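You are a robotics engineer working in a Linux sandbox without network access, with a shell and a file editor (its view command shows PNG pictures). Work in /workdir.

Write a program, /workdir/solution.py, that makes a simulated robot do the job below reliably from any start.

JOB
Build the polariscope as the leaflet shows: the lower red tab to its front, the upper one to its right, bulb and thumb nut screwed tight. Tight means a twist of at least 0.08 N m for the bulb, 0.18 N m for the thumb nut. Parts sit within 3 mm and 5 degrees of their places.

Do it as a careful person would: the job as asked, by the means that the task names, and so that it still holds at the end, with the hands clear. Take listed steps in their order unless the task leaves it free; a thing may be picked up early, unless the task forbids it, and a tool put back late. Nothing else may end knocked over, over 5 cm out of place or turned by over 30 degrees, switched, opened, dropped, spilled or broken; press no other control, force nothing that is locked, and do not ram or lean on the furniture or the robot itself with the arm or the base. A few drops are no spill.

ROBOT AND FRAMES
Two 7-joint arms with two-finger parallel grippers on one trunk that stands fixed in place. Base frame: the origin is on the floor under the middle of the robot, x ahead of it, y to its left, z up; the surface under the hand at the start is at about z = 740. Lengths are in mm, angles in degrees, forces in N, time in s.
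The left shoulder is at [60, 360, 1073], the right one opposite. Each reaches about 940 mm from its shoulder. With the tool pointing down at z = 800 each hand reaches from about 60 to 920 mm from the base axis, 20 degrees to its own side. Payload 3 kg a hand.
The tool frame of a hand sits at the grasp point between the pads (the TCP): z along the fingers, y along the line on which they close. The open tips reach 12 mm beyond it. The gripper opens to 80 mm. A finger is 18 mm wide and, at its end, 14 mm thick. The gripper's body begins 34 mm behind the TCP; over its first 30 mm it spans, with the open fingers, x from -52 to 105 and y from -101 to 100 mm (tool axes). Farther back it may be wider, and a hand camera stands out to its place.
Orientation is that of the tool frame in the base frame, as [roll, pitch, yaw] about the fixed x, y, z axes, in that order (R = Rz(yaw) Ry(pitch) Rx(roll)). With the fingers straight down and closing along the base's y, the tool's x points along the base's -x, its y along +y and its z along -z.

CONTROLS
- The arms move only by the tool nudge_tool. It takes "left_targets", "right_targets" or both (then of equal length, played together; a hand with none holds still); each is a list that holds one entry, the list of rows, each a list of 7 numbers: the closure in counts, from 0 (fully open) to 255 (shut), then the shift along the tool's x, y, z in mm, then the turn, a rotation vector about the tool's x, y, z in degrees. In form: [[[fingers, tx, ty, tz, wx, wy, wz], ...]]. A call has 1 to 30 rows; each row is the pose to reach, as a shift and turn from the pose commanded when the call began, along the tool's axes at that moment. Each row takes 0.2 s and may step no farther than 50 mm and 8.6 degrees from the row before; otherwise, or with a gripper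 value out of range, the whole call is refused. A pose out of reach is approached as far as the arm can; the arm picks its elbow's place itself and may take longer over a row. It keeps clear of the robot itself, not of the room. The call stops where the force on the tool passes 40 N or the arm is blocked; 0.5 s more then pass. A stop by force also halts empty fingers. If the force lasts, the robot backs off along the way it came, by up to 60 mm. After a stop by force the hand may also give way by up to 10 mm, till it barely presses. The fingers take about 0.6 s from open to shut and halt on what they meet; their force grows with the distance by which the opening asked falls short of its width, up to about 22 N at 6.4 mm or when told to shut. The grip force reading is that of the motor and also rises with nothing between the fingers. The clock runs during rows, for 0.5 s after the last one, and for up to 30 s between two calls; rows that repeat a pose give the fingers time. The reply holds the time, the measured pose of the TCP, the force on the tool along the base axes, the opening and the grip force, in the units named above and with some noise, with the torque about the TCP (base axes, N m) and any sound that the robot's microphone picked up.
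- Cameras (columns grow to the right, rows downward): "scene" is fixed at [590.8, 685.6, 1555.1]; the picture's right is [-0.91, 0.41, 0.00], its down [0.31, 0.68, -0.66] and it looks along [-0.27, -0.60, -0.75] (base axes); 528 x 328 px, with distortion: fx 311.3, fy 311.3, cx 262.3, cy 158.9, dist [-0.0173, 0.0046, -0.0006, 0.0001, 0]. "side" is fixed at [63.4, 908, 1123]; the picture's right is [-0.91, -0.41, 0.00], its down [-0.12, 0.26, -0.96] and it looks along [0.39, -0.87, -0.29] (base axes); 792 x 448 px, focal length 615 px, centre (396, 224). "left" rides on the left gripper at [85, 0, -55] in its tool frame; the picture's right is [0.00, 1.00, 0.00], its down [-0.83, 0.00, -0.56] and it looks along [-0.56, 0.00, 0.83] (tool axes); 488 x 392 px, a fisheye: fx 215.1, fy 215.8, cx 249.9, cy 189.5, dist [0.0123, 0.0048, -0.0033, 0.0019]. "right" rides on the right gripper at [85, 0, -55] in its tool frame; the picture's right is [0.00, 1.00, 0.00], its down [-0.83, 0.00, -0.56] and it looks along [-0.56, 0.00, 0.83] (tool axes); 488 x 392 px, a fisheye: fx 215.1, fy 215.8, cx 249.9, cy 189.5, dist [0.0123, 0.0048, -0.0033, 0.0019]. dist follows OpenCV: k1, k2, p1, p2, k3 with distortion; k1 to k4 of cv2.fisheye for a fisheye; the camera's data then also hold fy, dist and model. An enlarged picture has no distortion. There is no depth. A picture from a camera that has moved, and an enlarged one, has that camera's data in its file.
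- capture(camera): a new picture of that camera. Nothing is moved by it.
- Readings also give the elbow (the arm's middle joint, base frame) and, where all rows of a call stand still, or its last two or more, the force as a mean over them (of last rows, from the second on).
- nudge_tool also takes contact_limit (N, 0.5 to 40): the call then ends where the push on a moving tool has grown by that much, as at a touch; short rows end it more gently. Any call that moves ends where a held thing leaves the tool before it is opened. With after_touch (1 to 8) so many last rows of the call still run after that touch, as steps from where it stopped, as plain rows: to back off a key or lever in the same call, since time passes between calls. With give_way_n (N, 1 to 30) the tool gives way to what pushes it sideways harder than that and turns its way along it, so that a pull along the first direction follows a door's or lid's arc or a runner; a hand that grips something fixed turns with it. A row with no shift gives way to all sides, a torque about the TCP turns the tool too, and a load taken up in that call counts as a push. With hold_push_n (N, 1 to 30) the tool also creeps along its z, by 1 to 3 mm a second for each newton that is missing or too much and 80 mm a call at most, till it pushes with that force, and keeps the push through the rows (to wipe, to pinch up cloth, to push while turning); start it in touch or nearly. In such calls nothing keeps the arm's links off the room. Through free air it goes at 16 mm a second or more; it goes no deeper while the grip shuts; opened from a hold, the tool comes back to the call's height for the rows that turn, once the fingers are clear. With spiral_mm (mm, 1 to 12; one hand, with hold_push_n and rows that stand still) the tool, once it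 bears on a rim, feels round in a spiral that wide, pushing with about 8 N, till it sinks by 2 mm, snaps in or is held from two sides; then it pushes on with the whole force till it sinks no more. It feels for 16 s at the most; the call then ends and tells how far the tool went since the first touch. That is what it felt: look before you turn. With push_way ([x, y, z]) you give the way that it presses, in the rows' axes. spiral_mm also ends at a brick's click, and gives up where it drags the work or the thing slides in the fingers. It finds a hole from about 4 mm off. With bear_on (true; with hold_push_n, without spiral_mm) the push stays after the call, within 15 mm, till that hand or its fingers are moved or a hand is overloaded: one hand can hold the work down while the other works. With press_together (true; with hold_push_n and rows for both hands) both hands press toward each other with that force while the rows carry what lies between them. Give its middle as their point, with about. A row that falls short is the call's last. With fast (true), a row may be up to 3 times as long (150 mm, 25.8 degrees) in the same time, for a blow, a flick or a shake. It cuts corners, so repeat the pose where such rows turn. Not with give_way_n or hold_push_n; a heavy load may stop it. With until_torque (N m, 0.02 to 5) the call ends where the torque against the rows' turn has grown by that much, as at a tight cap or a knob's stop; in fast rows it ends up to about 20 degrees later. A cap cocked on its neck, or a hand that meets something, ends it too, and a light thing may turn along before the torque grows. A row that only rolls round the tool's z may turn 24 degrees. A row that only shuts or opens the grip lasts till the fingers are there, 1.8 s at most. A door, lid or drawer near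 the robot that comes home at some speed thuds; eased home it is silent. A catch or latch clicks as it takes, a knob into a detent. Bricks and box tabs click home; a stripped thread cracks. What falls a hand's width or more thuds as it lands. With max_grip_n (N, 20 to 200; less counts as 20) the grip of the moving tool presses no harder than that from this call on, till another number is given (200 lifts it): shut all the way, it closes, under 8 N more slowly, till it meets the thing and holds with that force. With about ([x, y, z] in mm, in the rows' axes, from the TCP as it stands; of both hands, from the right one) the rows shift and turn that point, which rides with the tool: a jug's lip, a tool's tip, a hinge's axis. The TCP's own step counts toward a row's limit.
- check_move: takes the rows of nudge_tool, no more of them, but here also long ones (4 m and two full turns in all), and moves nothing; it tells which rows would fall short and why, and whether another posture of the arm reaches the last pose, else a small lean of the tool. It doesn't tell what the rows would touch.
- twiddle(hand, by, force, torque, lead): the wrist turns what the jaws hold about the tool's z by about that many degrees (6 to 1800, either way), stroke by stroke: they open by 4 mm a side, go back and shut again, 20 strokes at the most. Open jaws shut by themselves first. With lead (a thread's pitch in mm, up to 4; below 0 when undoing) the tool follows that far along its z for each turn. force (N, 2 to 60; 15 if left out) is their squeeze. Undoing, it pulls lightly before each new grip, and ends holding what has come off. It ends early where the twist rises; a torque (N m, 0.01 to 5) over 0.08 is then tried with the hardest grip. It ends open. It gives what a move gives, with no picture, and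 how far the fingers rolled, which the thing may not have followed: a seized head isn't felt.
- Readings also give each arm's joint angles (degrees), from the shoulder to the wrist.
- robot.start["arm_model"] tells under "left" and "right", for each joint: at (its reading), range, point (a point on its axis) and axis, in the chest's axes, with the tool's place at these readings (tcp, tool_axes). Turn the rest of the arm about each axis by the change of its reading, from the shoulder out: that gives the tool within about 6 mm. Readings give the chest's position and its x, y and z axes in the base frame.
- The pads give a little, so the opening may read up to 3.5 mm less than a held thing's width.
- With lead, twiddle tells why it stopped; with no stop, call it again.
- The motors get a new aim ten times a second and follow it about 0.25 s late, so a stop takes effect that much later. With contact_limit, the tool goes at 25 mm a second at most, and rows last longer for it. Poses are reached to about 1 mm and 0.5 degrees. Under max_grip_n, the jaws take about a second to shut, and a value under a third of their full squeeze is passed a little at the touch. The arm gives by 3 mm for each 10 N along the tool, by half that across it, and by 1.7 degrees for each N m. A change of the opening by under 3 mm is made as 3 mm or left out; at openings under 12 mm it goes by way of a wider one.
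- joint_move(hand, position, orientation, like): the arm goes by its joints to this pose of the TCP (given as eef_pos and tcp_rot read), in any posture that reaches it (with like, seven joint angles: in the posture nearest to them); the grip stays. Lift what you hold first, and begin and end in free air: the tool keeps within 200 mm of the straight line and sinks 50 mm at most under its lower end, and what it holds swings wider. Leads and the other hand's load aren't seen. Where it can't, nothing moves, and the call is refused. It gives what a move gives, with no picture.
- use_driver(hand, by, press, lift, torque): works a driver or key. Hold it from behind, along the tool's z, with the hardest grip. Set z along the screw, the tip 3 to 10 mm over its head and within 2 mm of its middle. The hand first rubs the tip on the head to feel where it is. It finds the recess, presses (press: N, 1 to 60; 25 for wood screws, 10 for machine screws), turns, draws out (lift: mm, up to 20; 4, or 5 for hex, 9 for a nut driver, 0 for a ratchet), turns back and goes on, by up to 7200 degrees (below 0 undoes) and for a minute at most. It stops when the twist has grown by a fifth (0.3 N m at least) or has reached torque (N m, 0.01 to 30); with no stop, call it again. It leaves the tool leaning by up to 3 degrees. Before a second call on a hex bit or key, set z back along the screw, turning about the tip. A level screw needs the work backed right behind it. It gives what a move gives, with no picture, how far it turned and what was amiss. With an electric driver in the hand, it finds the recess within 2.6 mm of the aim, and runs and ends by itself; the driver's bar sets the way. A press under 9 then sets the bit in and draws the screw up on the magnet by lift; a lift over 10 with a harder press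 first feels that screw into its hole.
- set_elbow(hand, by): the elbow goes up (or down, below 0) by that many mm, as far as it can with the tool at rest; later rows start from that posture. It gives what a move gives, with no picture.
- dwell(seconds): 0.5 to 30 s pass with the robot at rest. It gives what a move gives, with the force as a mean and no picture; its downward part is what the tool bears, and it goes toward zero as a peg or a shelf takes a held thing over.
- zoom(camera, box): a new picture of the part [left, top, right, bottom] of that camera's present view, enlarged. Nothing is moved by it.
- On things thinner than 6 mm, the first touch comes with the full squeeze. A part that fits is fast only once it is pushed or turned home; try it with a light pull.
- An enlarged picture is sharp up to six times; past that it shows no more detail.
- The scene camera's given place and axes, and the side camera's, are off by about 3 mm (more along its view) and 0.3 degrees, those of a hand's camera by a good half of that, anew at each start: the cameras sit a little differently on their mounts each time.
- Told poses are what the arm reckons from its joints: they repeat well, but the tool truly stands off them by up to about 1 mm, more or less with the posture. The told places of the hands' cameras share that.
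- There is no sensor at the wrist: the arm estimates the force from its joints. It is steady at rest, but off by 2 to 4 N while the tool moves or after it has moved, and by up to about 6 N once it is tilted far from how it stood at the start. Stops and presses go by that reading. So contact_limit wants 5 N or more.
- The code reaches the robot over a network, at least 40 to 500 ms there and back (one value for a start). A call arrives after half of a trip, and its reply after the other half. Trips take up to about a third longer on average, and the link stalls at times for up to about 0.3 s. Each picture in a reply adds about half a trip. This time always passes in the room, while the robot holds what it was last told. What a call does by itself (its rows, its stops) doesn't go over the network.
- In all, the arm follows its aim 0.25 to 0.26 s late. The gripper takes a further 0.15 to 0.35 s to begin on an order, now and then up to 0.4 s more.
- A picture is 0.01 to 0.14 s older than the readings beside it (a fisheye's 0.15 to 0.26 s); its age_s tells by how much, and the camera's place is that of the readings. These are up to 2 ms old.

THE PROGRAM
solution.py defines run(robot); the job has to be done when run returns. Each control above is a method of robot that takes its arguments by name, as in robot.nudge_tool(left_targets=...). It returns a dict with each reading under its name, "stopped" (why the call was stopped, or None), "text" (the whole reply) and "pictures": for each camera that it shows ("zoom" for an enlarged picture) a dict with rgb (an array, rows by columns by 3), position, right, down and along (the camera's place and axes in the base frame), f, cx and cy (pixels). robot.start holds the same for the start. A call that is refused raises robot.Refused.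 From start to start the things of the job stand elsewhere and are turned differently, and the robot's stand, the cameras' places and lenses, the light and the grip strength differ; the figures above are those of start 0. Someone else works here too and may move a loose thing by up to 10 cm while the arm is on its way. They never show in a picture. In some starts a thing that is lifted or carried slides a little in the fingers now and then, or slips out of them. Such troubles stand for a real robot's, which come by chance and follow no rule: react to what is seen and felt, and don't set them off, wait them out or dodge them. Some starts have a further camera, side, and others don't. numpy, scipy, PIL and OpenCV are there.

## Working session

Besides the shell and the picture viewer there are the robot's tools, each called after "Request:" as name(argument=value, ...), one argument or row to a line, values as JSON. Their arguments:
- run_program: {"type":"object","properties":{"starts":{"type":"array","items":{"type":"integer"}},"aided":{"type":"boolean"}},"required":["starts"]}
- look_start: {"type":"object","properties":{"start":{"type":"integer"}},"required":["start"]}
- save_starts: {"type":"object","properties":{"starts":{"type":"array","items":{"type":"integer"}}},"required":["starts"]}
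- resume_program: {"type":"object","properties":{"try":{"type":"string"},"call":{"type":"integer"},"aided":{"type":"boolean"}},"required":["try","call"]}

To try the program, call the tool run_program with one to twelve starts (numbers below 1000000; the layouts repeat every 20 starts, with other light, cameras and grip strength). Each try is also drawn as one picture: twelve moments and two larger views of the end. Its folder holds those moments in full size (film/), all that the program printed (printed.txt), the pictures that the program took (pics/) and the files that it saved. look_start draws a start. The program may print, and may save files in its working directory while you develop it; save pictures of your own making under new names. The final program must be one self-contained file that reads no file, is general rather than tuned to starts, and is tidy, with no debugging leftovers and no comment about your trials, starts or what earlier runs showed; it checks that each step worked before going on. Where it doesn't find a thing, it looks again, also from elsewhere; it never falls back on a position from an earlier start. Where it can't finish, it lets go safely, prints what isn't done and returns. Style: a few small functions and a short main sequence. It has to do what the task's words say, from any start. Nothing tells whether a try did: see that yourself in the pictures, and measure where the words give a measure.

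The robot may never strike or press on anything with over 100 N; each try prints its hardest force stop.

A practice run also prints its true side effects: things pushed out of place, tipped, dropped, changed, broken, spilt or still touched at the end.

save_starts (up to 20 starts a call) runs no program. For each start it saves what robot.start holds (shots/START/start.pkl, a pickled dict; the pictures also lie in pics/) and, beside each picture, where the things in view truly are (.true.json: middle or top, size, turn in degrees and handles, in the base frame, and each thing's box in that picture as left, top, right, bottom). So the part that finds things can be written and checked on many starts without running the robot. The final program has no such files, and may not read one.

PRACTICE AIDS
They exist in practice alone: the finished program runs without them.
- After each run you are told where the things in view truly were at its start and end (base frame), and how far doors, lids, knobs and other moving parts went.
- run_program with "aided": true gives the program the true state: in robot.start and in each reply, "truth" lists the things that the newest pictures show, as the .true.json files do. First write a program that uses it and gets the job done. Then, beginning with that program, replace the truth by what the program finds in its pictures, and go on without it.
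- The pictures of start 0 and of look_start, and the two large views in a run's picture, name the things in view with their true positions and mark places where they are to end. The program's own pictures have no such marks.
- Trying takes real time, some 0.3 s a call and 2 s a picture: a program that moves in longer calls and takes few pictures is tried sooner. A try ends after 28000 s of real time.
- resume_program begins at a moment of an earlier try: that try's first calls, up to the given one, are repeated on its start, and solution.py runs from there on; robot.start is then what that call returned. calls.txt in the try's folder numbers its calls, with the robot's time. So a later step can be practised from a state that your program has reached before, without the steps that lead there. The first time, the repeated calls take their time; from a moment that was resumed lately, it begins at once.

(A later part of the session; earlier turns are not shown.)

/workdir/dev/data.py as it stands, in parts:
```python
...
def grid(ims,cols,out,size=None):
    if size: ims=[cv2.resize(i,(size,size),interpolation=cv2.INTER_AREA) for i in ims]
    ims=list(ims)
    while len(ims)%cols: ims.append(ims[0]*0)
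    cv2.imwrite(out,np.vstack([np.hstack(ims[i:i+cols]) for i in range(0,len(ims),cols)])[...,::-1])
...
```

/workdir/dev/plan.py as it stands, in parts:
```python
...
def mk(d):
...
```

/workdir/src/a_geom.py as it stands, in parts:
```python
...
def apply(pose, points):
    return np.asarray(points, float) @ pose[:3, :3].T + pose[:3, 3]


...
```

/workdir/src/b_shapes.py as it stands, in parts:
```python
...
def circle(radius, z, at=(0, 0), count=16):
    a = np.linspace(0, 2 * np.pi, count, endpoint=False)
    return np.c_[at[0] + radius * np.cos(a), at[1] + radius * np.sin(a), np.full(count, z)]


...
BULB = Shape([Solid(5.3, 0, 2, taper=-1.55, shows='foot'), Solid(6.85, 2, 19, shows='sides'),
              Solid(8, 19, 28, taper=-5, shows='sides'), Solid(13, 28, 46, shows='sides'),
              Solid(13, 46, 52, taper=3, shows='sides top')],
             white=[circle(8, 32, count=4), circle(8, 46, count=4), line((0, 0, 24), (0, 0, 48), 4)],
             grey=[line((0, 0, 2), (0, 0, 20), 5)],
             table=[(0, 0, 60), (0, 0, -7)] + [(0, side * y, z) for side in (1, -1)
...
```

```bash
cd /workdir; cat src/d_hand.py src/e_bench.py
```

```text
# ---------------------------------------------------------------- one arm

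SHOULDER = {'left': np.array([60.0, 360.0, 1073.0]), 'right': np.array([60.0, -360.0, 1073.0])}
SIGN = {'left': 1, 'right': -1}
UPPER_ARM, FOREARM, FOREARM_KINK, WRIST_HEIGHT, WRIST_OFFSET = 326.6, 392.8, 12.1, 207.0, 88.0


class Posture:
    """How an arm stands, elbow up, with its tool at a pose."""

    def __init__(self, side, pose):
        axis = pose[:3, 2]
        flange = pose[:3, 3] - WRIST_HEIGHT * axis - SHOULDER[side]
        outward = unit(flange * (1, 1, 0))
        for _ in range(5):
            wrist = flange - WRIST_OFFSET * outward
            self.stretch, level = np.linalg.norm(wrist), unit(wrist * (1, 1, 0))
            inner = (self.stretch ** 2 + FOREARM ** 2 - UPPER_ARM ** 2) / (2 * self.stretch * FOREARM)
            pitch = np.arcsin(wrist[2] / self.stretch) - np.arccos(np.clip(inner, -1, 1)) - np.radians(FOREARM_KINK)
            forearm, across = np.cos(pitch) * level + np.sin(pitch) * UP, np.cross(UP, level)
            hinge = unit(np.cross(forearm, axis))
            hinge *= np.sign(hinge @ across)
            outward = np.cross(axis, hinge)
        self.twist = angle(hinge, across)
        self.bend = np.degrees(np.arctan2(forearm @ outward, forearm @ axis))
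        roll = SIGN[side] * bearing([-pose[:3, 0] @ outward, -pose[:3, 0] @ hinge])
        self.roll = wrap(roll + 45) - 45
        self.heading = bearing(level) + SIGN[side] * self.roll
        self.links = SHOULDER[side] + np.array([flange, wrist] + [wrist - k * forearm for k in (60, 120, 180)])

    def slack(self):
        """How far the posture is from the arm's limits; below 0 it is out of reach."""
        return min((708 - self.stretch) / 50, (self.stretch - 225) / 100, (self.bend + 22) / 40,
                   (65 - self.twist) / 50, (153 - abs(self.roll + 45)) / 25, 1)


def swing(side, start, end):
    """Poses from one to the other, turning the way round that the wrist allows."""
    about_up = Posture(side, end).heading - Posture(side, start).heading
    rest = turn_of(between(upright(yaw=about_up) @ start, end))
    count = int(max(np.linalg.norm(end[:3, 3] - start[:3, 3]) / 35, (abs(about_up) + np.linalg.norm(rest)) / 7.5)) + 1
    poses = [upright(yaw=t * about_up) @ start @ frame(turn=t * rest) for t in np.linspace(0, 1, count + 1)]
    for pose, position in zip(poses, np.linspace(start[:3, 3], end[:3, 3], count + 1)):
        pose[:3, 3] = position
    return poses


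def straight(start, end, step):
    change = between(start, end)
    shift, turn = change[:3, 3], turn_of(change)
    count = int(max(np.linalg.norm(shift) / step, np.linalg.norm(turn) / 7.5)) + 1
    return [start @ frame(t * shift, t * turn) for t in np.linspace(0, 1, count + 1)[1:]]


class Hand:
    def __init__(self, robot, side):
        self.robot, self.side, self.reply = robot, side, robot.start
        self.lens = robot.start['pictures'][side]
        axes = np.transpose([self.lens[key] for key in ('right', 'down', 'along')])
        self.mount = between(self.pose, frame(self.lens['position'], np.degrees(Rotation.from_matrix(axes).as_rotvec())))
        self.gap = 80.0       # the opening asked for
        self.part = None      # what the fingers hold
        self.hold = None      # that part's pose in the tool frame

    def reading(self, name):
        return self.reply[f'{self.side}_{name}']

    @property
    def pose(self):
        turn = Rotation.from_euler('xyz', self.reading('tcp_rot'), degrees=True).as_rotvec()
        return frame(self.reading('eef_pos'), np.degrees(turn))

    def bodies(self, pose):
        """The fingers and what they hold, each a shape with its pose, for a tool at `pose`."""
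        return [(fingers(self.reading('opening')), pose)] + ([(self.part.shape, pose @ self.hold)] if self.part else [])

    def cloud(self):
        """Points that cover the hand and its load, in the tool frame."""
        return np.vstack([PALM.skin] + [apply(pose, shape.skin) for shape, pose in self.bodies(np.eye(4))])

    def send(self, shifts, **options):
        """One call, each row a pose relative to the present one. Gives why it stopped, if it did."""
        closure = 255 * (1 - self.gap / 80)
        rows = [[float(x) for x in (closure, *shift[:3, 3], *turn_of(shift))] for shift in shifts]
        self.reply = self.robot.nudge_tool(**{self.side + '_targets': [rows]}, **options)
        return self.reply['stopped']

    def follow(self, poses, settle=2):
        for first in range(0, len(poses), 21):
            batch = poses[first:first + 21]
            stopped = self.send([between(self.pose, pose) for pose in batch + batch[-1:] * settle])
            if stopped or np.linalg.norm(self.pose[:3, 3] - batch[-1][:3, 3]) > 8:
                raise Trouble(f'the {self.side} arm did not get there ({stopped or "out of reach"})')

    def move(self, pose, step=20.0, settle=2):
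        self.follow(straight(self.pose, pose, step), settle)

    def feel(self, pose, limit=8.0, step=3.0):
        """Moves till the pose or a touch; tells whether it touched."""
        start = self.pose
        step = max(step, np.linalg.norm(pose[:3, 3] - start[:3, 3]) / 25)
        return bool(self.send([between(start, p) for p in straight(start, pose, step) + [pose]], contact_limit=limit))

    def rest(self, rows=2, **options):
        return self.send([np.eye(4)] * rows, **options)

    def set_gap(self, gap):
        self.gap = min(gap, 80.0)
        self.rest()
        return self.reading('opening')

    def twiddle(self, by, torque, lead):
        """One stroke of screwing, which ends with open fingers. Gives why it stopped early, if it did."""
        self.reply = self.robot.twiddle(hand=self.side, by=float(by), force=15, torque=torque, lead=lead)
        return self.reply['stopped']

    def straighten_elbow(self):
        """Brings the elbow back over the line from shoulder to wrist when it has swung aside."""
        posture = Posture(self.side, self.pose)
        level = unit((posture.links[1] - SHOULDER[self.side]) * (1, 1, 0))
        if abs(np.cross(UP, level) @ (self.reading('elbow') - SHOULDER[self.side])) > 90:
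            like = list(self.reading('joint angles'))
            like[0], like[2], like[4], like[6] = -SIGN[self.side] * bearing(level), 0, 0, posture.roll
            try:
                self.reply = self.robot.joint_move(hand=self.side, position=list(self.reading('eef_pos')),
                                                   orientation=list(self.reading('tcp_rot')), like=[float(q) for q in like])
            except self.robot.Refused:
                pass

    def zoom(self, box, blockers=()):
        picture = self.robot.zoom(camera=self.side, box=[float(x) for x in box])['pictures']['zoom']
        return View(picture, self.pose @ self.mount, blockers)

    def look(self, points, margin=6.0, blockers=()):
        """An enlarged picture that holds these points."""
        local = apply(np.linalg.inv(self.pose @ self.mount), points)
        off_axis = np.arctan2(np.linalg.norm(local[:, :2], axis=1), local[:, 2])
        pixels = unit(local[:, :2]) * (self.lens['f'] * off_axis)[:, None] + (self.lens['cx'], self.lens['cy'])
        size = np.array(self.lens['rgb'].shape[1::-1])
        half = np.ptp(pixels, axis=0).max() / 2 + margin * self.lens['f'] / np.linalg.norm(local.mean(0))
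        half = np.clip(half, 40, 160)
        middle = np.clip((pixels.min(0) + pixels.max(0)) / 2, half, size - half)
        return self.zoom([*(middle - half), *(middle + half)], blockers)

    def calibrate(self):
        """Finds where the camera truly sits, from where it sees the finger pads."""
        pads = Pads(self.set_gap(40))
        view = self.look(apply(self.pose, pads.skin), margin=7)
        seen, support = fit([view], pads, self.pose, (2, 2, 2.5, 0, 0, 0.15), self.pose)
        if support > 0.6:
            self.mount = between(seen, view.camera)
        return support > 0.6


# ---------------------------------------------------------------- the bench

class Room:
    """The heights of things over the bench, widened by several margins."""
    CELL, CORNER, CELLS = 2.0, np.array([0.0, -900.0]), (600, 900)
    MARGINS, LINK = (2, 4, 8, 14, 22), 60

    def __init__(self, things):
        heights = np.full(self.CELLS, TABLE + 0.5, np.float32)
        for thing in things:
            points = apply(thing.pose, thing.shape.skin)
            np.maximum.at(heights, self.cells(points), points[:, 2])
        self.heights = {margin: cv2.dilate(heights, cv2.getStructuringElement(cv2.MORPH_ELLIPSE, (margin + 1,) * 2))
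                        for margin in (*self.MARGINS, self.LINK)}

    def cells(self, points):
        return tuple(np.clip(np.rint((points[:, :2] - self.CORNER) / self.CELL), 0, np.array(self.CELLS) - 1).astype(int).T)

    def headroom(self, points, margin):
        return (points[:, 2] - self.heights[margin][self.cells(points)]).min()

    def clearance(self, points):
        """The widest margin that these points keep to their sides; 0 where they would touch."""
        cells = self.cells(points)
        return max([0] + [m for m in self.MARGINS if (points[:, 2] >= self.heights[m][cells]).all()])

    def link_room(self, posture):
        return self.headroom(posture.links - 55 * UP, self.LINK)

    def cost(self, side, pose, cloud):
        """How awkward it is to bring the tool straight down to a pose; infinite where it can't be done."""
        clearance = self.clearance(apply(pose, cloud))
        if not clearance:
            return np.inf
        postures = [Posture(side, raised(pose, by)) for by in (0, 70, max(960 - pose[2, 3], 90))]
        slack = min(posture.slack() for posture in postures)
        if slack < 0 or self.link_room(postures[0]) < 0:
            return np.inf
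        return 16 / clearance + 3 * (1 - slack) ** 2


def hand_cloud(gap):
    return np.vstack([fingers(gap).skin, PALM.skin])


class Thing:
    def __init__(self, name, shape):
        self.name, self.shape = name, shape
        self.pose = None
        self.fixed = False    # True once its place is certain not to change
        self.misses = []      # places where a close look did not find it


class Bench:
    """The two hands, and all that is known of the things on the bench."""

    def __init__(self, robot):
        self.hands = [Hand(robot, side) for side in ('left', 'right')]
        self.base, self.leaflet, self.rack = Thing('base', BASE), Thing('leaflet', LEAFLET), Thing('rack', RACK)
        self.things = [self.base, self.leaflet, self.rack]
        self.surveys = 0

    def others(self, *things):
        held = [hand.part for hand in self.hands]
        return [t for t in self.things if t.pose is not None and t not in things and t not in held]

    def neighbours(self, thing, point):
        """The shapes and poses of what may stand between a camera and a point of a thing."""
        return [(t.shape, t.pose) for t in self.others(thing, self.leaflet)
                if np.linalg.norm(t.pose[:2, 3] - point[:2]) < 150]

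    def travel(self, hand, goal, gap=None, least=0.0):
        """Up, across and down to a pose, high enough for the hand and its load to clear everything."""
        room = Room(self.others())
        cloud = np.vstack([hand.cloud(), fingers(gap or hand.reading('opening')).skin])[::3]
        across = swing(hand.side, hand.pose, goal)
        needed = [pose[2, 3] + 15 - min(room.headroom(apply(pose, cloud), 14), room.link_room(Posture(hand.side, pose)))
                  for pose in across]
        height = max(*needed, least, min(hand.pose[2, 3], goal[2, 3]))
        across = [raised(pose, max(height - pose[2, 3], 0)) for pose in across]
        if gap and across[0][2, 3] > hand.pose[2, 3] + 1:
            hand.move(across[0], 35, settle=0)
        hand.gap = gap or hand.gap
        hand.follow(straight(hand.pose, across[0], 35) + across[1:] + straight(across[-1], goal, 35), settle=3)

    def vantage(self, hand, thing, points, pose):
        """A clear place over a tool pose from which the camera sees most of these points of a thing."""
        room, cloud, near = Room(self.others()), hand.cloud()[::3], self.neighbours(thing, points[0])
        ahead = unit(np.cross(pose[:3, 1], UP))
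        options = []
        for forward, sideways in lattice([30, 0, 60], [0, -45, 45]):
            option = frame(forward * ahead + sideways * pose[:3, 1]) @ pose
            option = raised(option, max(25 if hand.part else 55, 18 - room.headroom(apply(option, cloud), 14)))
            seen = unblocked((option @ hand.mount)[:3, 3], points, near + hand.bodies(option)).mean()
            detour = option[2, 3] - pose[2, 3] + abs(sideways) + abs(forward - 30)
            options.append((seen - detour / 400 - 2 * (Posture(hand.side, option).slack() < 0), option))
        return max(options, key=lambda option: option[0])[1]

    def view(self, hand, thing, points, margin=8.0):
        """An enlarged picture of these points of a thing, from where the hand is."""
        own = hand.bodies(hand.pose)[:1 if thing is hand.part else 2]
        return hand.look(points, margin, own + self.neighbours(thing, points[0]))

    def park(self, hand, gap=None):
        goal = tool((400, SIGN[hand.side] * 450, 1040), 0, 20)
        if np.linalg.norm(hand.pose[:3, 3] - goal[:3, 3]) > 20:
            self.travel(hand, goal, gap)
        hand.straighten_elbow()

    def use(self, hand):
        for other in self.hands:
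            if other is not hand:
                self.park(other)
        return hand

    def overview(self):
        """Pictures of the whole bench from above, each time from other places."""
        x, ys = [(580, (130, 380)), (540, (40, 280)), (600, (200, 440))][self.surveys % 3]
        self.surveys += 1
        views = []
        for hand in self.hands:
            self.use(hand)
            cx, cy = hand.lens['cx'], hand.lens['cy']
            for y in ys:
                self.travel(hand, tool((x, SIGN[hand.side] * y, 1060), 0, 20), 80, least=1040)
                views.append(hand.zoom([cx - 150, max(cy - 172, 0), cx + 150, max(cy - 172, 0) + 300]))
                views[-1].colours = colour_maps(views[-1].rgb)
        return views

    def survey(self):
        """Finds anew all things that are not fixed. One that does not show keeps its last known place."""
        views = self.overview()
        spots = covered_spots(views)
        found = [thing for thing in self.things if thing.fixed]
        for thing in sorted(self.things, key=lambda t: t.shape in (BULB, ROD, COLUMN)):
            if not thing.fixed:
                options = [(pose, rating - 0.3 * sum(np.linalg.norm(pose[:3, 3] - miss) < 25 for miss in thing.misses))
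                           for pose, rating in self.guesses(views, thing.shape, spots, found)]
                pose, rating = max(options, key=lambda option: option[1], default=(None, 0))
                if rating > 1.15:
                    thing.pose = pose
                    found.append(thing)
        return found

    def guesses(self, views, shape, spots, found):
        """Poses that a shape may have, on the table top away from what is found or in the rack's holes."""
        options = []
        if shape.marks.get('table') is not None:
            room = Room(found)
            free = spots[room.heights[2][room.cells(spots)] < TABLE + 5]
            options += sightings(views, shape, free, LYING if shape is BULB else np.eye(4))
        if self.rack in found:
            near = sorted(views, key=lambda view: abs(view.camera[1, 3] - self.rack.pose[1, 3]))[:3]
            for y in RACK_HOLES.get(shape, ()):
                pose, support = fit(near, shape, self.rack.pose @ frame((0, y, 6)), (1.5, 1.5, 0, 0, 0, bool(shape.period)))
                options.append((pose, support + colour_share(near, shape, pose)))
        return options


RACK_HOLES = {BULB: [0], ROD: [-60, 60], COLUMN: [65, -65]}


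def colour_share(views, shape, pose):
    """How well the first of a shape's colours shows in the best of the views."""
    colour, points = next(iter(shape.marks.items()))
    return max(view.pick(view.colours[colour], apply(pose, points)).mean() for view in views)
```

```bash
cd /workdir; cat src/f_job.py; ls dev runs
```

```text
# ---------------------------------------------------------------- the parts

def grips(height, tilts=(0, -15, 15), step=15):
    """Tool poses round a part's axis, with the finger tips above its foot."""
    lowest = {tilt: 1.5 + 12 * np.cos(np.radians(tilt)) + 9 * np.sin(np.radians(abs(tilt))) for tilt in tilts}
    return [tool((0, 0, max(height, lowest[tilt])), heading, tilt) for tilt in tilts for heading in range(0, 360, step)]


class Part(Thing):
    """`seat` is its place in the frame of `parent` and `yaw` its turn against the base. It dips into that
    place by `entry`. A threaded part then goes on by `thread` = (depth, lead, torque to tighten it with)."""

    def __init__(self, name, shape, width, holds, parent, seat, entry=5.5, yaw=0, thread=None):
        super().__init__(name, shape)
        self.width, self.holds, self.gap = width, holds, width + 15
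        self.parent, self.seat, self.entry, self.yaw, self.thread = parent, seat, entry, yaw, thread

    def place(self, base, turn=0):
        """Where it comes to rest when put in, turned about its axis by `turn`."""
        foot = apply(self.parent.pose, self.seat) + UP * (self.thread[0] if self.thread else 0)
        return upright(foot, bearing(base.pose[:3, 0]) + self.yaw + turn)

    def grips(self):
        """The tool poses, in its own frame, at which it can be taken as it lies now."""
        if self.shape is not BULB or self.pose[2, 2] > 0.7:
            return self.holds
        stance = upright((*apply(self.pose, (0, 0, 37))[:2], TABLE), bearing(self.pose[:3, 2]))
        leaning = grips(13, range(15, 55, 5), 360) + grips(13, (-10, -15, -20), 180)[1::2]
        return [between(self.pose, stance @ grip) for grip in leaning]


def leaflet_steps(base):
    """The parts in the order in which the leaflet adds them."""
    by_wall = grips(13.5)
    beside_tab = [grip for grip in by_wall if abs(grip[0, 1]) < 0.72]
    bulb = Part('bulb', BULB, 26, grips(40, (0, -10, 10, -20, 20)), base, (*LAMP_AXIS, 35), 4.6, thread=(8.4, 2.82, 0.15))
    housing = Part('lamp housing', HOUSING, 58, grips(44), base, (*LAMP_AXIS, 34))
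    diffuser = Part('diffuser', DIFFUSER, 58, by_wall, housing, (0, 0, 56))
    lower = Part('lower filter', FILTER, 58, beside_tab, diffuser, (0, 0, 12), yaw=180)
    stage = Part('stage', STAGE, 58, by_wall, lower, (0, 0, 12))
    rod = Part('rod', ROD, 12, grips(44, (-20, 20, -30, 30)), base, (*ROD_HOLDER, 34), 16)
    column = Part('column', COLUMN, 12, grips(157, step=90), base, (*COLUMN_SOCKET, 34), 36)
    arm = Part('filter arm', ARM, 28, grips(16, step=180), column, (0, 0, 142), 32)
    nut = Part('thumb nut', NUT, 26, grips(15, [0]), arm, (0, 0, 26), 1.0, thread=(5.0, 1.0, 0.26))
    upper = Part('upper filter', FILTER, 58, beside_tab, arm, (-70, 0, 12), yaw=-90)
    magnifier = Part('magnifier', MAGNIFIER, 58, by_wall, upper, (0, 0, 12))
    return [bulb, housing, diffuser, lower, stage, rod, column, arm, nut, upper, magnifier]


# ---------------------------------------------------------------- the steps

def tilt_of(pose):
    return angle(pose[:3, 2], -UP)


def free_roll(room, side, pose, cloud):
    """How far the tool can roll clockwise from a pose, well clear of everything."""
    rolls = range(0, 171, 10)
    blocked = (roll for roll in rolls if room.cost(side, pose @ upright(yaw=roll), cloud) > 7)
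    return max(next(blocked, 180) - 10, 0)


def plan(bench, part, hands):
    """The hand, the grip and the turn about the part's axis that suit taking it and putting it in best."""
    room, cloud = Room(bench.others(part)), hand_cloud(part.gap)
    turns = range(0, 360, part.shape.period or 15)
    options = []
    for hand in hands:
        known = {}
        for grip in part.grips():
            start = part.pose @ grip
            taking = room.cost(hand.side, start, cloud) + tilt_of(start) / 25
            taking += max(-SIGN[hand.side] * start[1, 3], 0) ** 2 / 8000
            for turn in turns if taking < np.inf else ():
                end = part.place(bench.base, turn) @ grip
                key = tuple(np.rint(end[:3] * (10, 10, 10, 0.5) + 0.2).flat)
                if key not in known:
                    known[key] = room.cost(hand.side, end, cloud) + tilt_of(end) / 25
                    if part.thread and tilt_of(end) < 5:
                        known[key] += (170 - free_roll(room, hand.side, end, cloud)) / 40
                roll = abs(Posture(hand.side, end).roll - Posture(hand.side, start).roll) if known[key] < np.inf else 0
                options.append((taking + known[key] + roll / 400, hand, grip, turn))
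    cost, *choice = min(options, key=lambda option: option[0], default=[np.inf])
    if cost == np.inf:
        raise Trouble('no hand can take it as it lies and put it in')
    return choice


def sight(bench, hand, thing, pose, spread):
    """Looks at a thing from over a tool pose, and notes where it is."""
    points = apply(thing.pose, thing.shape.skin[::20])
    bench.travel(hand, bench.vantage(hand, thing, points, pose), getattr(thing, 'gap', 80))
    view = bench.view(hand, thing, points, 10)
    found, support = fit([view], thing.shape, thing.pose, spread)
    if support < 0.5:
        thing.misses.append(thing.pose[:3, 3])
        raise Lost(f'the {thing.name} is not where it was')
    thing.pose = found


def grasp(bench, hand, part, grip):
    """Comes down on a part and shuts the fingers on it."""
    goal = part.pose @ grip
    bench.travel(hand, raised(goal, 25), part.gap)
    if hand.feel(goal) and hand.pose[2, 3] > goal[2, 3] + 1.5:
        raise Lost(f'the fingers met something on the way to the {part.name}')
    hand.move(goal)
    if abs(hand.set_gap(0) + 0.7 - part.width) > 2.5:
        opening = hand.reading('opening')
        hand.set_gap(part.gap)
        raise Lost(f'the fingers shut to {opening} mm on the {part.name}')
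    hand.part, hand.hold = part, np.linalg.inv(grip)


def fetch(bench, part):
    """Picks a part up. Gives the hand that holds it and the turn with which to put it in."""
    hand, grip, _ = plan(bench, part, bench.hands)
    bench.use(hand)
    yaw = 8 if part.shape.period or part.pose[2, 2] < 0.7 else 0
    sight(bench, hand, part, part.pose @ grip, (3, 3, 0.7, 0.2, 0.2, yaw))
    hand, grip, turn = plan(bench, part, [hand])
    grasp(bench, hand, part, grip)
    hand.move(raised(hand.pose, 25), 6, settle=0)
    return hand, turn


def sight_seat(bench, hand, part, turn):
    """From one place, looks at the seat and at the part in the fingers."""
    mouth = apply(raised(part.place(bench.base), part.entry), circle(max(part.width / 2, 16), 0))
    goal = part.place(bench.base, turn) @ np.linalg.inv(hand.hold)
    if tilt_of(goal) > 25:
        goal = tool(goal[:3, 3], bearing(np.cross(goal[:3, 1], UP)))
    bench.travel(hand, bench.vantage(hand, part.parent, mouth, goal))
    spread = (1.5, 1.5, 1, 0.2, 0.2, 0 if not part.parent.shape.period else 0.3 if part.parent is bench.base else 1.5)
    view = bench.view(hand, part.parent, mouth, 14)
    found, support = fit([view], part.parent.shape, part.parent.pose, spread, frame(mouth.mean(0)))
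    if support < 0.45:
        raise Trouble(f'the {part.parent.name} does not show')
    part.parent.pose = found
    held = hand.pose @ hand.hold
    view = bench.view(hand, part, apply(held, part.shape.skin[::20]))
    fits = [fit([view], part.shape, held, spread, hand.pose) for spread in
            [(1, 0.3, 1, 0.3, 1, 2 if part.shape is FILTER else 0.3), (3, 0.5, 4, 1, 6, 3)]]
    found, support = fits[fits[1][1] > fits[0][1] + 0.05]
    if support < 0.45:
        raise Trouble('it does not show in the fingers')
    hand.hold = between(hand.pose, found)


def lower(bench, hand, part, place):
    """Puts the held part down at a place, feeling for its way in. Tells whether it got there."""
    goal = place @ np.linalg.inv(hand.hold)
    bench.travel(hand, raised(goal, part.entry + 10))
    hand.move(raised(goal, part.entry + 3))
    hand.feel(raised(goal, -3), step=2)
    if hand.pose[2, 3] > goal[2, 3] + 1.5:
        hand.rest(3, hold_push_n=12, spiral_mm=3, push_way=[float(x) for x in -UP @ hand.pose[:3, :3]])
        if hand.pose[2, 3] > goal[2, 3] + 1.5 and hand.pose[2, 3] < goal[2, 3] + part.entry - 1.5:
            hand.feel(raised(hand.pose, goal[2, 3] - 3 - hand.pose[2, 3]), 12, 2)
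    return hand.pose[2, 3] < goal[2, 3] + 1.5


def let_go(hand):
    part = hand.part
    part.pose, hand.part = hand.pose @ hand.hold, None
    hand.set_gap(part.gap)


def put_in(bench, hand, part, turn):
    for _ in range(3):
        sight_seat(bench, hand, part, turn)
        if lower(bench, hand, part, part.place(bench.base, turn)):
            return
        hand.move(raised(hand.pose, part.entry + 10), 5)
    raise Trouble('it does not go in')


def screw(bench, hand, part):
    """Turns a part home, stroke by stroke within the room that the hand has."""
    depth, lead, torque = part.thread
    room, cloud = Room(bench.others(part)), hand_cloud(part.gap)
    if hand.part and tilt_of(hand.pose) > 5:
        let_go(hand)
    if not hand.part:
        part.pose = upright(part.place(bench.base)[:3, 3])
        grip = max(grips(40, [0]), key=lambda grip: free_roll(room, hand.side, part.pose @ grip, cloud))
        sight(bench, hand, part, part.pose @ grip, (1, 1, 2, 2, 2, 0))
        part.pose = upright((*part.place(bench.base)[:2, 3], part.pose[2, 3]))
        grasp(bench, hand, part, grip)
    start, sweep = hand.pose, free_roll(room, hand.side, hand.pose, cloud)
    part.pose, hand.part = hand.pose @ hand.hold, None
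    for _ in range(int(1.5 * depth / lead * 360 / max(sweep, 30)) + 2):
        stopped = hand.twiddle(sweep, torque, lead)
        hand.gap = part.gap
        if stopped:
            part.pose = raised(part.pose, hand.pose[2, 3] - start[2, 3])
            return
        hand.move(raised(start, hand.pose[2, 3] - start[2, 3]))
        hand.set_gap(0)
    raise Trouble('it does not get tight')


def check(bench, hand, part):
    """Looks whether the part sits in its place."""
    place = raised(part.place(bench.base), -part.thread[0] if part.thread else 0)
    sight(bench, hand, part, tool(hand.pose[:3, 3], bearing(np.cross(hand.pose[:3, 1], UP))),
          (1.5, 1.5, 1.5, 2, 2, 3 * bool(part.shape.period)))
    error = between(place, part.pose)
    period = part.shape.period
    yaw = abs((bearing(error[:3, 0]) + period / 2) % period - period / 2) if period else 0
    off, lean = np.linalg.norm(error[:3, 3]), angle(error[:3, 2], UP)
    if off > 2.2 or lean > 2.5 or yaw > 3.5:
        raise Trouble(f'it sits {off:.1f} mm off, leaning by {lean:.1f} and turned by {yaw:.1f} degrees')
    part.fixed = True


def install(bench, part):
    hand, turn = fetch(bench, part)
    put_in(bench, hand, part, turn)
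    if part.thread:
        screw(bench, hand, part)
    else:
        let_go(hand)
    check(bench, hand, part)


def prepare(bench):
    for hand in bench.hands:
        bench.park(hand)
        hand.calibrate()
    bench.survey()
    bench.base.fixed = bench.leaflet.fixed = True
    hand = bench.use(bench.hands[int(bench.base.pose[1, 3] < 0)])
    sight(bench, hand, bench.base, tool(apply(bench.base.pose, (20, 0, 60)), 0), (2, 2, 1, 0.1, 0.1, 2))


def run(robot):
    bench = Bench(robot)
    parts = leaflet_steps(bench.base)
    bench.things += parts
    prepare(bench)
    for part in parts:
        for attempt in range(3):
            try:
                install(bench, part)
                break
            except Trouble as trouble:
                print(f'{part.name}: {trouble}')
                if any(hand.part for hand in bench.hands):
                    return
                if isinstance(trouble, Lost):
                    bench.survey()
        else:
            return
    for hand in bench.hands:
        bench.park(hand)
dev:
col.py
collect.py
d1.py
d2.py
d3.py
d4.py
data.py
det.py
det2.py
det3.py
dimfit.py
est_0.pkl
est_1.pkl
est_10.pkl
est_11.pkl
est_12.pkl
est_13.pkl
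est_14.pkl
est_15.pkl
est_16.pkl
est_17.pkl
est_18.pkl
est_19.pkl
est_2.pkl
est_3.pkl
est_4.pkl
est_5.pkl
est_6.pkl
est_7.pkl
est_8.pkl
est_9.pkl
fing.py
fing2.py
fing3.py
layouts.py
lib0.py
meas.py
plan.py
plan2.py
plan3.py
plan4.py
plan5.py
plan6.py
plan7.py
plan8.py
probe2.py
sheet.py
vis.py

runs:
002_start0
003_start0
004_start0
005_start0
006_start0
007_start17
008_start17
009_start17
010_start17
011_start17
012_start0
012_start1
013_start0
014_start2
014_start20
014_start21
014_start3
014_start4
014_start5
014_start6
014_start7
014_start8
014_start9
015_start10
015_start11
015_start12
015_start13
015_start14
015_start15
015_start16
015_start17
015_start18
015_start19
016_start0
017_start17
```

View /workdir/start0/pics/000_side.png

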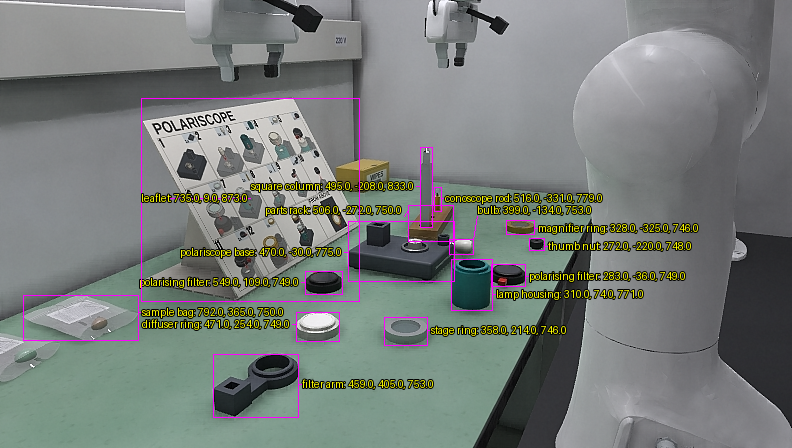

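```bash
cd /workdir; cat dev/plan.py dev/plan8.py dev/data.py dev/vis.py; cat solution.py | tail -60
```

```text
import sys; sys.path.insert(0,'dev')
from vis import *
exec(compile(open('src/f_job.py').read(),'f_job','exec'))
class FH:
    def __init__(s,side): s.side=side; s.part=None
def mk(d):
    b=Bench.__new__(Bench); b.hands=[FH('left'),FH('right')]
    b.base,b.leaflet,b.rack=Thing('base',BASE),Thing('leaflet',LEAFLET),Thing('rack',RACK)
    parts=leaflet_steps(b.base); b.things=[b.base,b.leaflet,b.rack]+parts
    for t in things(d):
        k,p=true_pose(t)
        if k is None: continue
        sh=LEAFLET if k=='leaflet' else SH[k]
        for th in b.things:
            if th.shape is sh and th.pose is None: th.pose=p; break
    est=pickle.load(open('/workdir/dev/est_%d.pkl'%(int(d.split('start')[1])%20),'rb'))
    for th,e in zip(b.things,est):
        if th.pose is None or th.shape is BULB: th.pose=e
    return b,parts
if __name__=='__main__':
  for d in RUNS:
    b,parts=mk(d); out=[]; t0=time.time()
    for p in parts:
        if p.pose is None: out.append(p.name+' ?'); p.pose=upright((0,0,740))
        else:
          try:
            h,g,turn=plan(b,p,b.hands); room=Room(b.others(p)); c=hand_cloud(p.gap)
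            s,e=p.pose@g,p.place(b.base,turn)@g
            hd=lambda T:bearing(np.cross(T[:3,1],UP))
            tl=lambda T:np.degrees(np.arcsin(T[2,0]))
            out.append('%s %s %d/%d c%d>%d/%d c%d'%(p.name.split()[-1][:4],h.side[0],hd(s),round(tl(s)),room.clearance(apply(s,c)),hd(e),round(tl(e)),room.clearance(apply(e,c)))+(' r%d'%max(free_roll(room,h.side,p.place(b.base)@gg,c) for gg in p.holds) if p.shape is BULB else ''))
          except Trouble as e: out.append(p.name+' FAIL')
        p.pose=raised(p.place(b.base),-p.thread[0] if p.thread else 0)
    print(d[9:],'%.0fs'%(time.time()-t0),' | '.join(out),flush=True)
from plan import *
def span(shape, grip):
    local = apply(np.linalg.inv(grip), shape.skin)
    return 2 * np.abs(local[(np.abs(local[:, 0]) < 9) & (np.abs(local[:, 2] - 2.5) < 7.5), 1]).max()
G=[]
for x,hs in ((-29,(0,180)),(2,(0,180,-30,30,150,210)),(-11,(90,-90))):
    for h in hs:
        for t in (0,-15,15,30):
            g=np.linalg.inv(LYING)@tool((x,0,18),h,t); G.append((g,hand_cloud(span(BULB,g)+13),(x,h,t)))
print([(n,round(span(BULB,g))) for g,c,n in G if n[2]==0])
def best(room,pose): return min((room.cost(k,pose@g,c),k[0],n,room.clearance(apply(pose@g,c))) for g,c,n in G for k in ('left','right'))
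for i in (5,10,14,19,11,18,16,0,1,2,8,15):
    d=RUNS[i]; b,parts=mk(d); p=parts[0]
    room=Room(b.others(p))
    direct=min((room.cost(k,p.pose@g,c),k[0],n) for g,c,n in G if n[:2]==(-29,0) and n[2]<=0 for k in ('left','right'))
    r=best(room,p.pose); print(i,'direct %.1f'%direct[0],direct[1:],'any %.1f'%r[0],r[1:])
    if r[0]<4: continue
    load=[b.rack,parts[5],parts[6]]; start=[t.pose for t in load]; rest=Room(b.others(*load)); rr=Room(b.others(b.rack))
    c=hand_cloud(76)
    RG=[tool((0,y,17),h,t) for y in (-85,-30,-15,0,15,30,85) for h in (90,-90) for t in (0,-15,15,30)]
    print('   rack grips',sorted((round(rr.cost(k,b.rack.pose@g,c),1),k[0],int(g[1,3]),int(np.degrees(np.arcsin(g[2,0])))) for g in RG for k in ('left','right'))[:3])
    for a in range(0,360,45):
        m=frame(40*upright(yaw=a)[:3,0])
        free=rest.clearance(apply(raised(m@start[0],1),RACK.skin))
        if not free: continue
        for t,s in zip(load,start): t.pose=m@s
        r=best(Room(b.others(p)),p.pose); print('     ',a,'free',free,'%.1f'%r[0],r[1:])
import pickle,glob,numpy as np,cv2
from layouts import truth as shot_truth
RUNS=sorted(glob.glob('runs/01[45]_start*'),key=lambda d:int(d.split('start')[1])%20)
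def log(d):
    return pickle.load(open(glob.glob(d+'/**/log.pkl',recursive=True)[0],'rb'))
def things(d):
    out={(x['name'],tuple(x['centre'])):x for x in shot_truth(int(d.split('start')[1]))}
    for e in log(d):
        for x in e['truth'] or []: out[(x['name'],tuple(x['centre']))]=x
    return list(out.values())
def grid(ims,cols,out,size=None):
    if size: ims=[cv2.resize(i,(size,size),interpolation=cv2.INTER_AREA) for i in ims]
    ims=list(ims)
    while len(ims)%cols: ims.append(ims[0]*0)
    cv2.imwrite(out,np.vstack([np.hstack(ims[i:i+cols]) for i in range(0,len(ims),cols)])[...,::-1])
if __name__=='__main__':
    S=[[e for e in log(d) if e['tag']=='survey'] for d in RUNS]
    grid([s[2]['pic']['rgb'][::-1,::-1] for s in S],5,'pics/sv.png',380)
    grid([e['pic']['rgb'][::-1,::-1] for d in RUNS[:8] for e in log(d) if e['tag']=='fingers'],4,'pics/fg.png',400)
    for s in S: print([np.median(e['pic']['rgb'][:250].reshape(-1,3),0).astype(int).tolist() for e in s])
import sys; sys.path[:0]=['dev','src']
from data import *
import glob,time
for f in sorted(glob.glob('src/[a-e]_*.py')): exec(compile(open(f).read(),f,'exec'))
np.set_printoptions(precision=2,suppress=True,linewidth=170)
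def campose(p):
    C=np.eye(4); C[:3]=np.array([p['right'],p['down'],p['along'],p['position']]).T
    u,_,v=np.linalg.svd(C[:3,:3]); C[:3,:3]=u@v; return C
def overlay(view,items,scale=1.5,gamma=.7):
    im=cv2.resize((255*(view.rgb/255)**gamma).astype(np.uint8),None,fx=scale,fy=scale,interpolation=cv2.INTER_CUBIC)
    for shape,pose in items:
        P,n=view.visible_edges(shape,pose)
        if not len(P): continue
        uv=view.project(apply(pose,P)); o,g=view.nearest_edges(uv,n,2)
        for u,a,b in zip(uv,o,g): cv2.circle(im,tuple(int(x*16) for x in (u+.5)*scale-.5),14,(0,255,0) if abs(a)<1 and b>3 else (255,0,0),-1,cv2.LINE_AA,4)
    return im[::-1,::-1].copy()
def true_pose(t):
    n=t['name']; c=np.array(t['centre']); y=t['yaw']; foot=t['foot_top_z'][0]
    d=lambda a:np.array([np.cos(np.radians(a)),np.sin(np.radians(a)),0])
    at=np.array([c[0],c[1],foot])
    if n=='polariscope base': return 'base',upright(at,y+90)
    if n=='parts rack': return 'rack',upright(at,y+90)
    if n=='leaflet': return 'leaflet',upright(at,y+90)
    if n=='polarising filter': return 'filter',upright(at-6.5*d(y-90),y-90)
    if n=='filter arm': return 'arm',upright(at+42.5*d(y+90),y+90)
    if n=='bulb' and t['tilt']>45: return 'lying',upright(c-26*d(y+90),y+90)@frame(turn=(0,90,0))
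    k={'lamp housing':'housing','diffuser ring':'diffuser','stage ring':'stage','magnifier ring':'magnifier','thumb nut':'nut','bulb':'bulb','conoscope rod':'rod','square column':'column'}.get(n)
    return k,upright(at,y)
SH=dict(base=BASE,rack=RACK,filter=FILTER,arm=ARM,lying=BULB,bulb=BULB,housing=HOUSING,diffuser=DIFFUSER,stage=STAGE,magnifier=MAGNIFIER,nut=NUT,rod=ROD,column=COLUMN)
    def survey(self):
        """Finds anew all things that are not fixed. One that does not show keeps its last known place."""
        views = self.overview()
        spots = covered_spots(views)
        found = [thing for thing in self.things if thing.fixed]
        for thing in sorted(self.things, key=lambda t: t.shape in (BULB, ROD, COLUMN)):
            if not thing.fixed:
                options = [(pose, rating - 0.3 * sum(np.linalg.norm(pose[:3, 3] - miss) < 25 for miss in thing.misses))
                           for pose, rating in self.guesses(views, thing.shape, spots, found)]
                pose, rating = max(options, key=lambda option: option[1], default=(None, 0))
                if rating > 1.15:
                    thing.pose = pose
                    found.append(thing)
        return found

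    def guesses(self, views, shape, spots, found):
        """Poses that a shape may have, on the table top away from what is found or in the rack's holes."""
        options = []
        if shape.marks.get('table') is not None:
            room = Room(found)
            free = spots[room.heights[2][room.cells(spots)] < TABLE + 5]
            options += sightings(views, shape, free, LYING if shape is BULB else np.eye(4))
        if self.rack in found:
            near = sorted(views, key=lambda view: abs(view.camera[1, 3] - self.rack.pose[1, 3]))[:3]
            for y in RACK_HOLES.get(shape, ()):
                pose, support = fit(near, shape, self.rack.pose @ frame((0, y, 6)), (1.5, 1.5, 0, 0, 0, bool(shape.period)))
                options.append((pose, support + colour_share(near, shape, pose)))
        return options


RACK_HOLES = {BULB: [0], ROD: [-60, 60], COLUMN: [65, -65]}


def colour_share(views, shape, pose):
    """How well the first of a shape's colours shows in the best of the views."""
    colour, points = next(iter(shape.marks.items()))
    return max(view.pick(view.colours[colour], apply(pose, points)).mean() for view in views)

def run(robot):
    np.set_printoptions(precision=1, suppress=True)
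    def tr(name):
        r = robot.zoom(camera='scene', box=[0, 0, 528, 328])
        print('  ', [(t['name'], t['centre'], t['yaw'], t['tilt']) for t in r['truth'] if t['name'] in name])
    h = Hand(robot, 'right')
    T = {t['name']: t for t in robot.start['truth']}
    b = np.array(T['bulb']['centre']); k = T['parts rack']; print(b, k)
    base = np.array(T['polariscope base']['centre']) - (25, 0, 0)
    h.gap = 41
    g = tool((b[0], b[1], 786), k['yaw'] + 180, -20)
    h.follow(swing('right', h.pose, raised(g, 230))); h.move(raised(g, 30), 30); h.feel(g); print(h.set_gap(0))
    h.move(raised(g, 30), 6); h.move(raised(g, 230), 30)
    p = tool((base[0], base[1], 823.4), 120, -20)
    h.follow(swing('right', h.pose, raised(p, 190))); h.move(raised(p, 15), 30); h.move(raised(p, 8)); print(h.feel(raised(p, -3), step=2), h.pose[:3, 3])
    h.set_gap(41); h.move(raised(h.pose, 150), 20); robot.dwell(seconds=3); tr(['bulb'])
    h.set_gap(0)
    c = np.array(k['centre']); d = upright(yaw=k['yaw'])[:3, 1]
    s = tool(c * (1, 1, 0) - 55 * d + 757 * UP, k['yaw'] + 180, -10); print(d)
    h.follow(swing('right', h.pose, raised(s, 230))); h.move(raised(s, 40), 30); h.feel(s)
    print(h.feel(frame(25 * d) @ s, 12), (h.pose[:3, 3] - s[:3, 3]) @ d, h.reading('wrist_force'))
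    h.move(s); h.move(raised(s, 230), 30); tr(['parts rack', 'bulb'])
```

```bash
cd /workdir; cat > dev/map.py <<'EOF'
from plan import *
def draw(b,extra=(),c=(450,0),s=1.0,size=(520,520)):
    im=np.full((size[1],size[0],3),255,np.uint8)
    def px(P): return np.c_[size[0]/2-(P[:,1]-c[1])*s, size[1]/2-(P[:,0]-c[0])*s]
    items=[(apply(t.pose,t.shape.skin),(0,0,0) if t.shape is not BULB else (255,0,0)) for t in b.things if t.pose is not None]
    for P,col in items+list(extra):
        for (u,v),z in sorted(zip(px(P).tolist(),P[:,2]),key=lambda a:a[1]):
            k=int(np.clip(220-(z-740)*1.6,0,220))
            cv2.circle(im,(int(u),int(v)),1,(k,k,k) if col==(0,0,0) else col,-1)
    return im
if __name__=='__main__':
    ims=[]
    for i in map(int,sys.argv[1:]):
        b,parts=mk(RUNS[i]); p=parts[0].pose
        im=draw(b,c=p[:2,3],s=1.1,size=(460,460)); cv2.putText(im,'%d (%d,%d)'%(i,*p[:2,3]),(5,20),0,.6,(0,0,255),2); ims.append(im)
    grid(ims,4,'pics/map.png')
EOF
python3 dev/map.py 5 10 14 19 0 1 2 8 11 15 16 18
```

```text
(no output)
```

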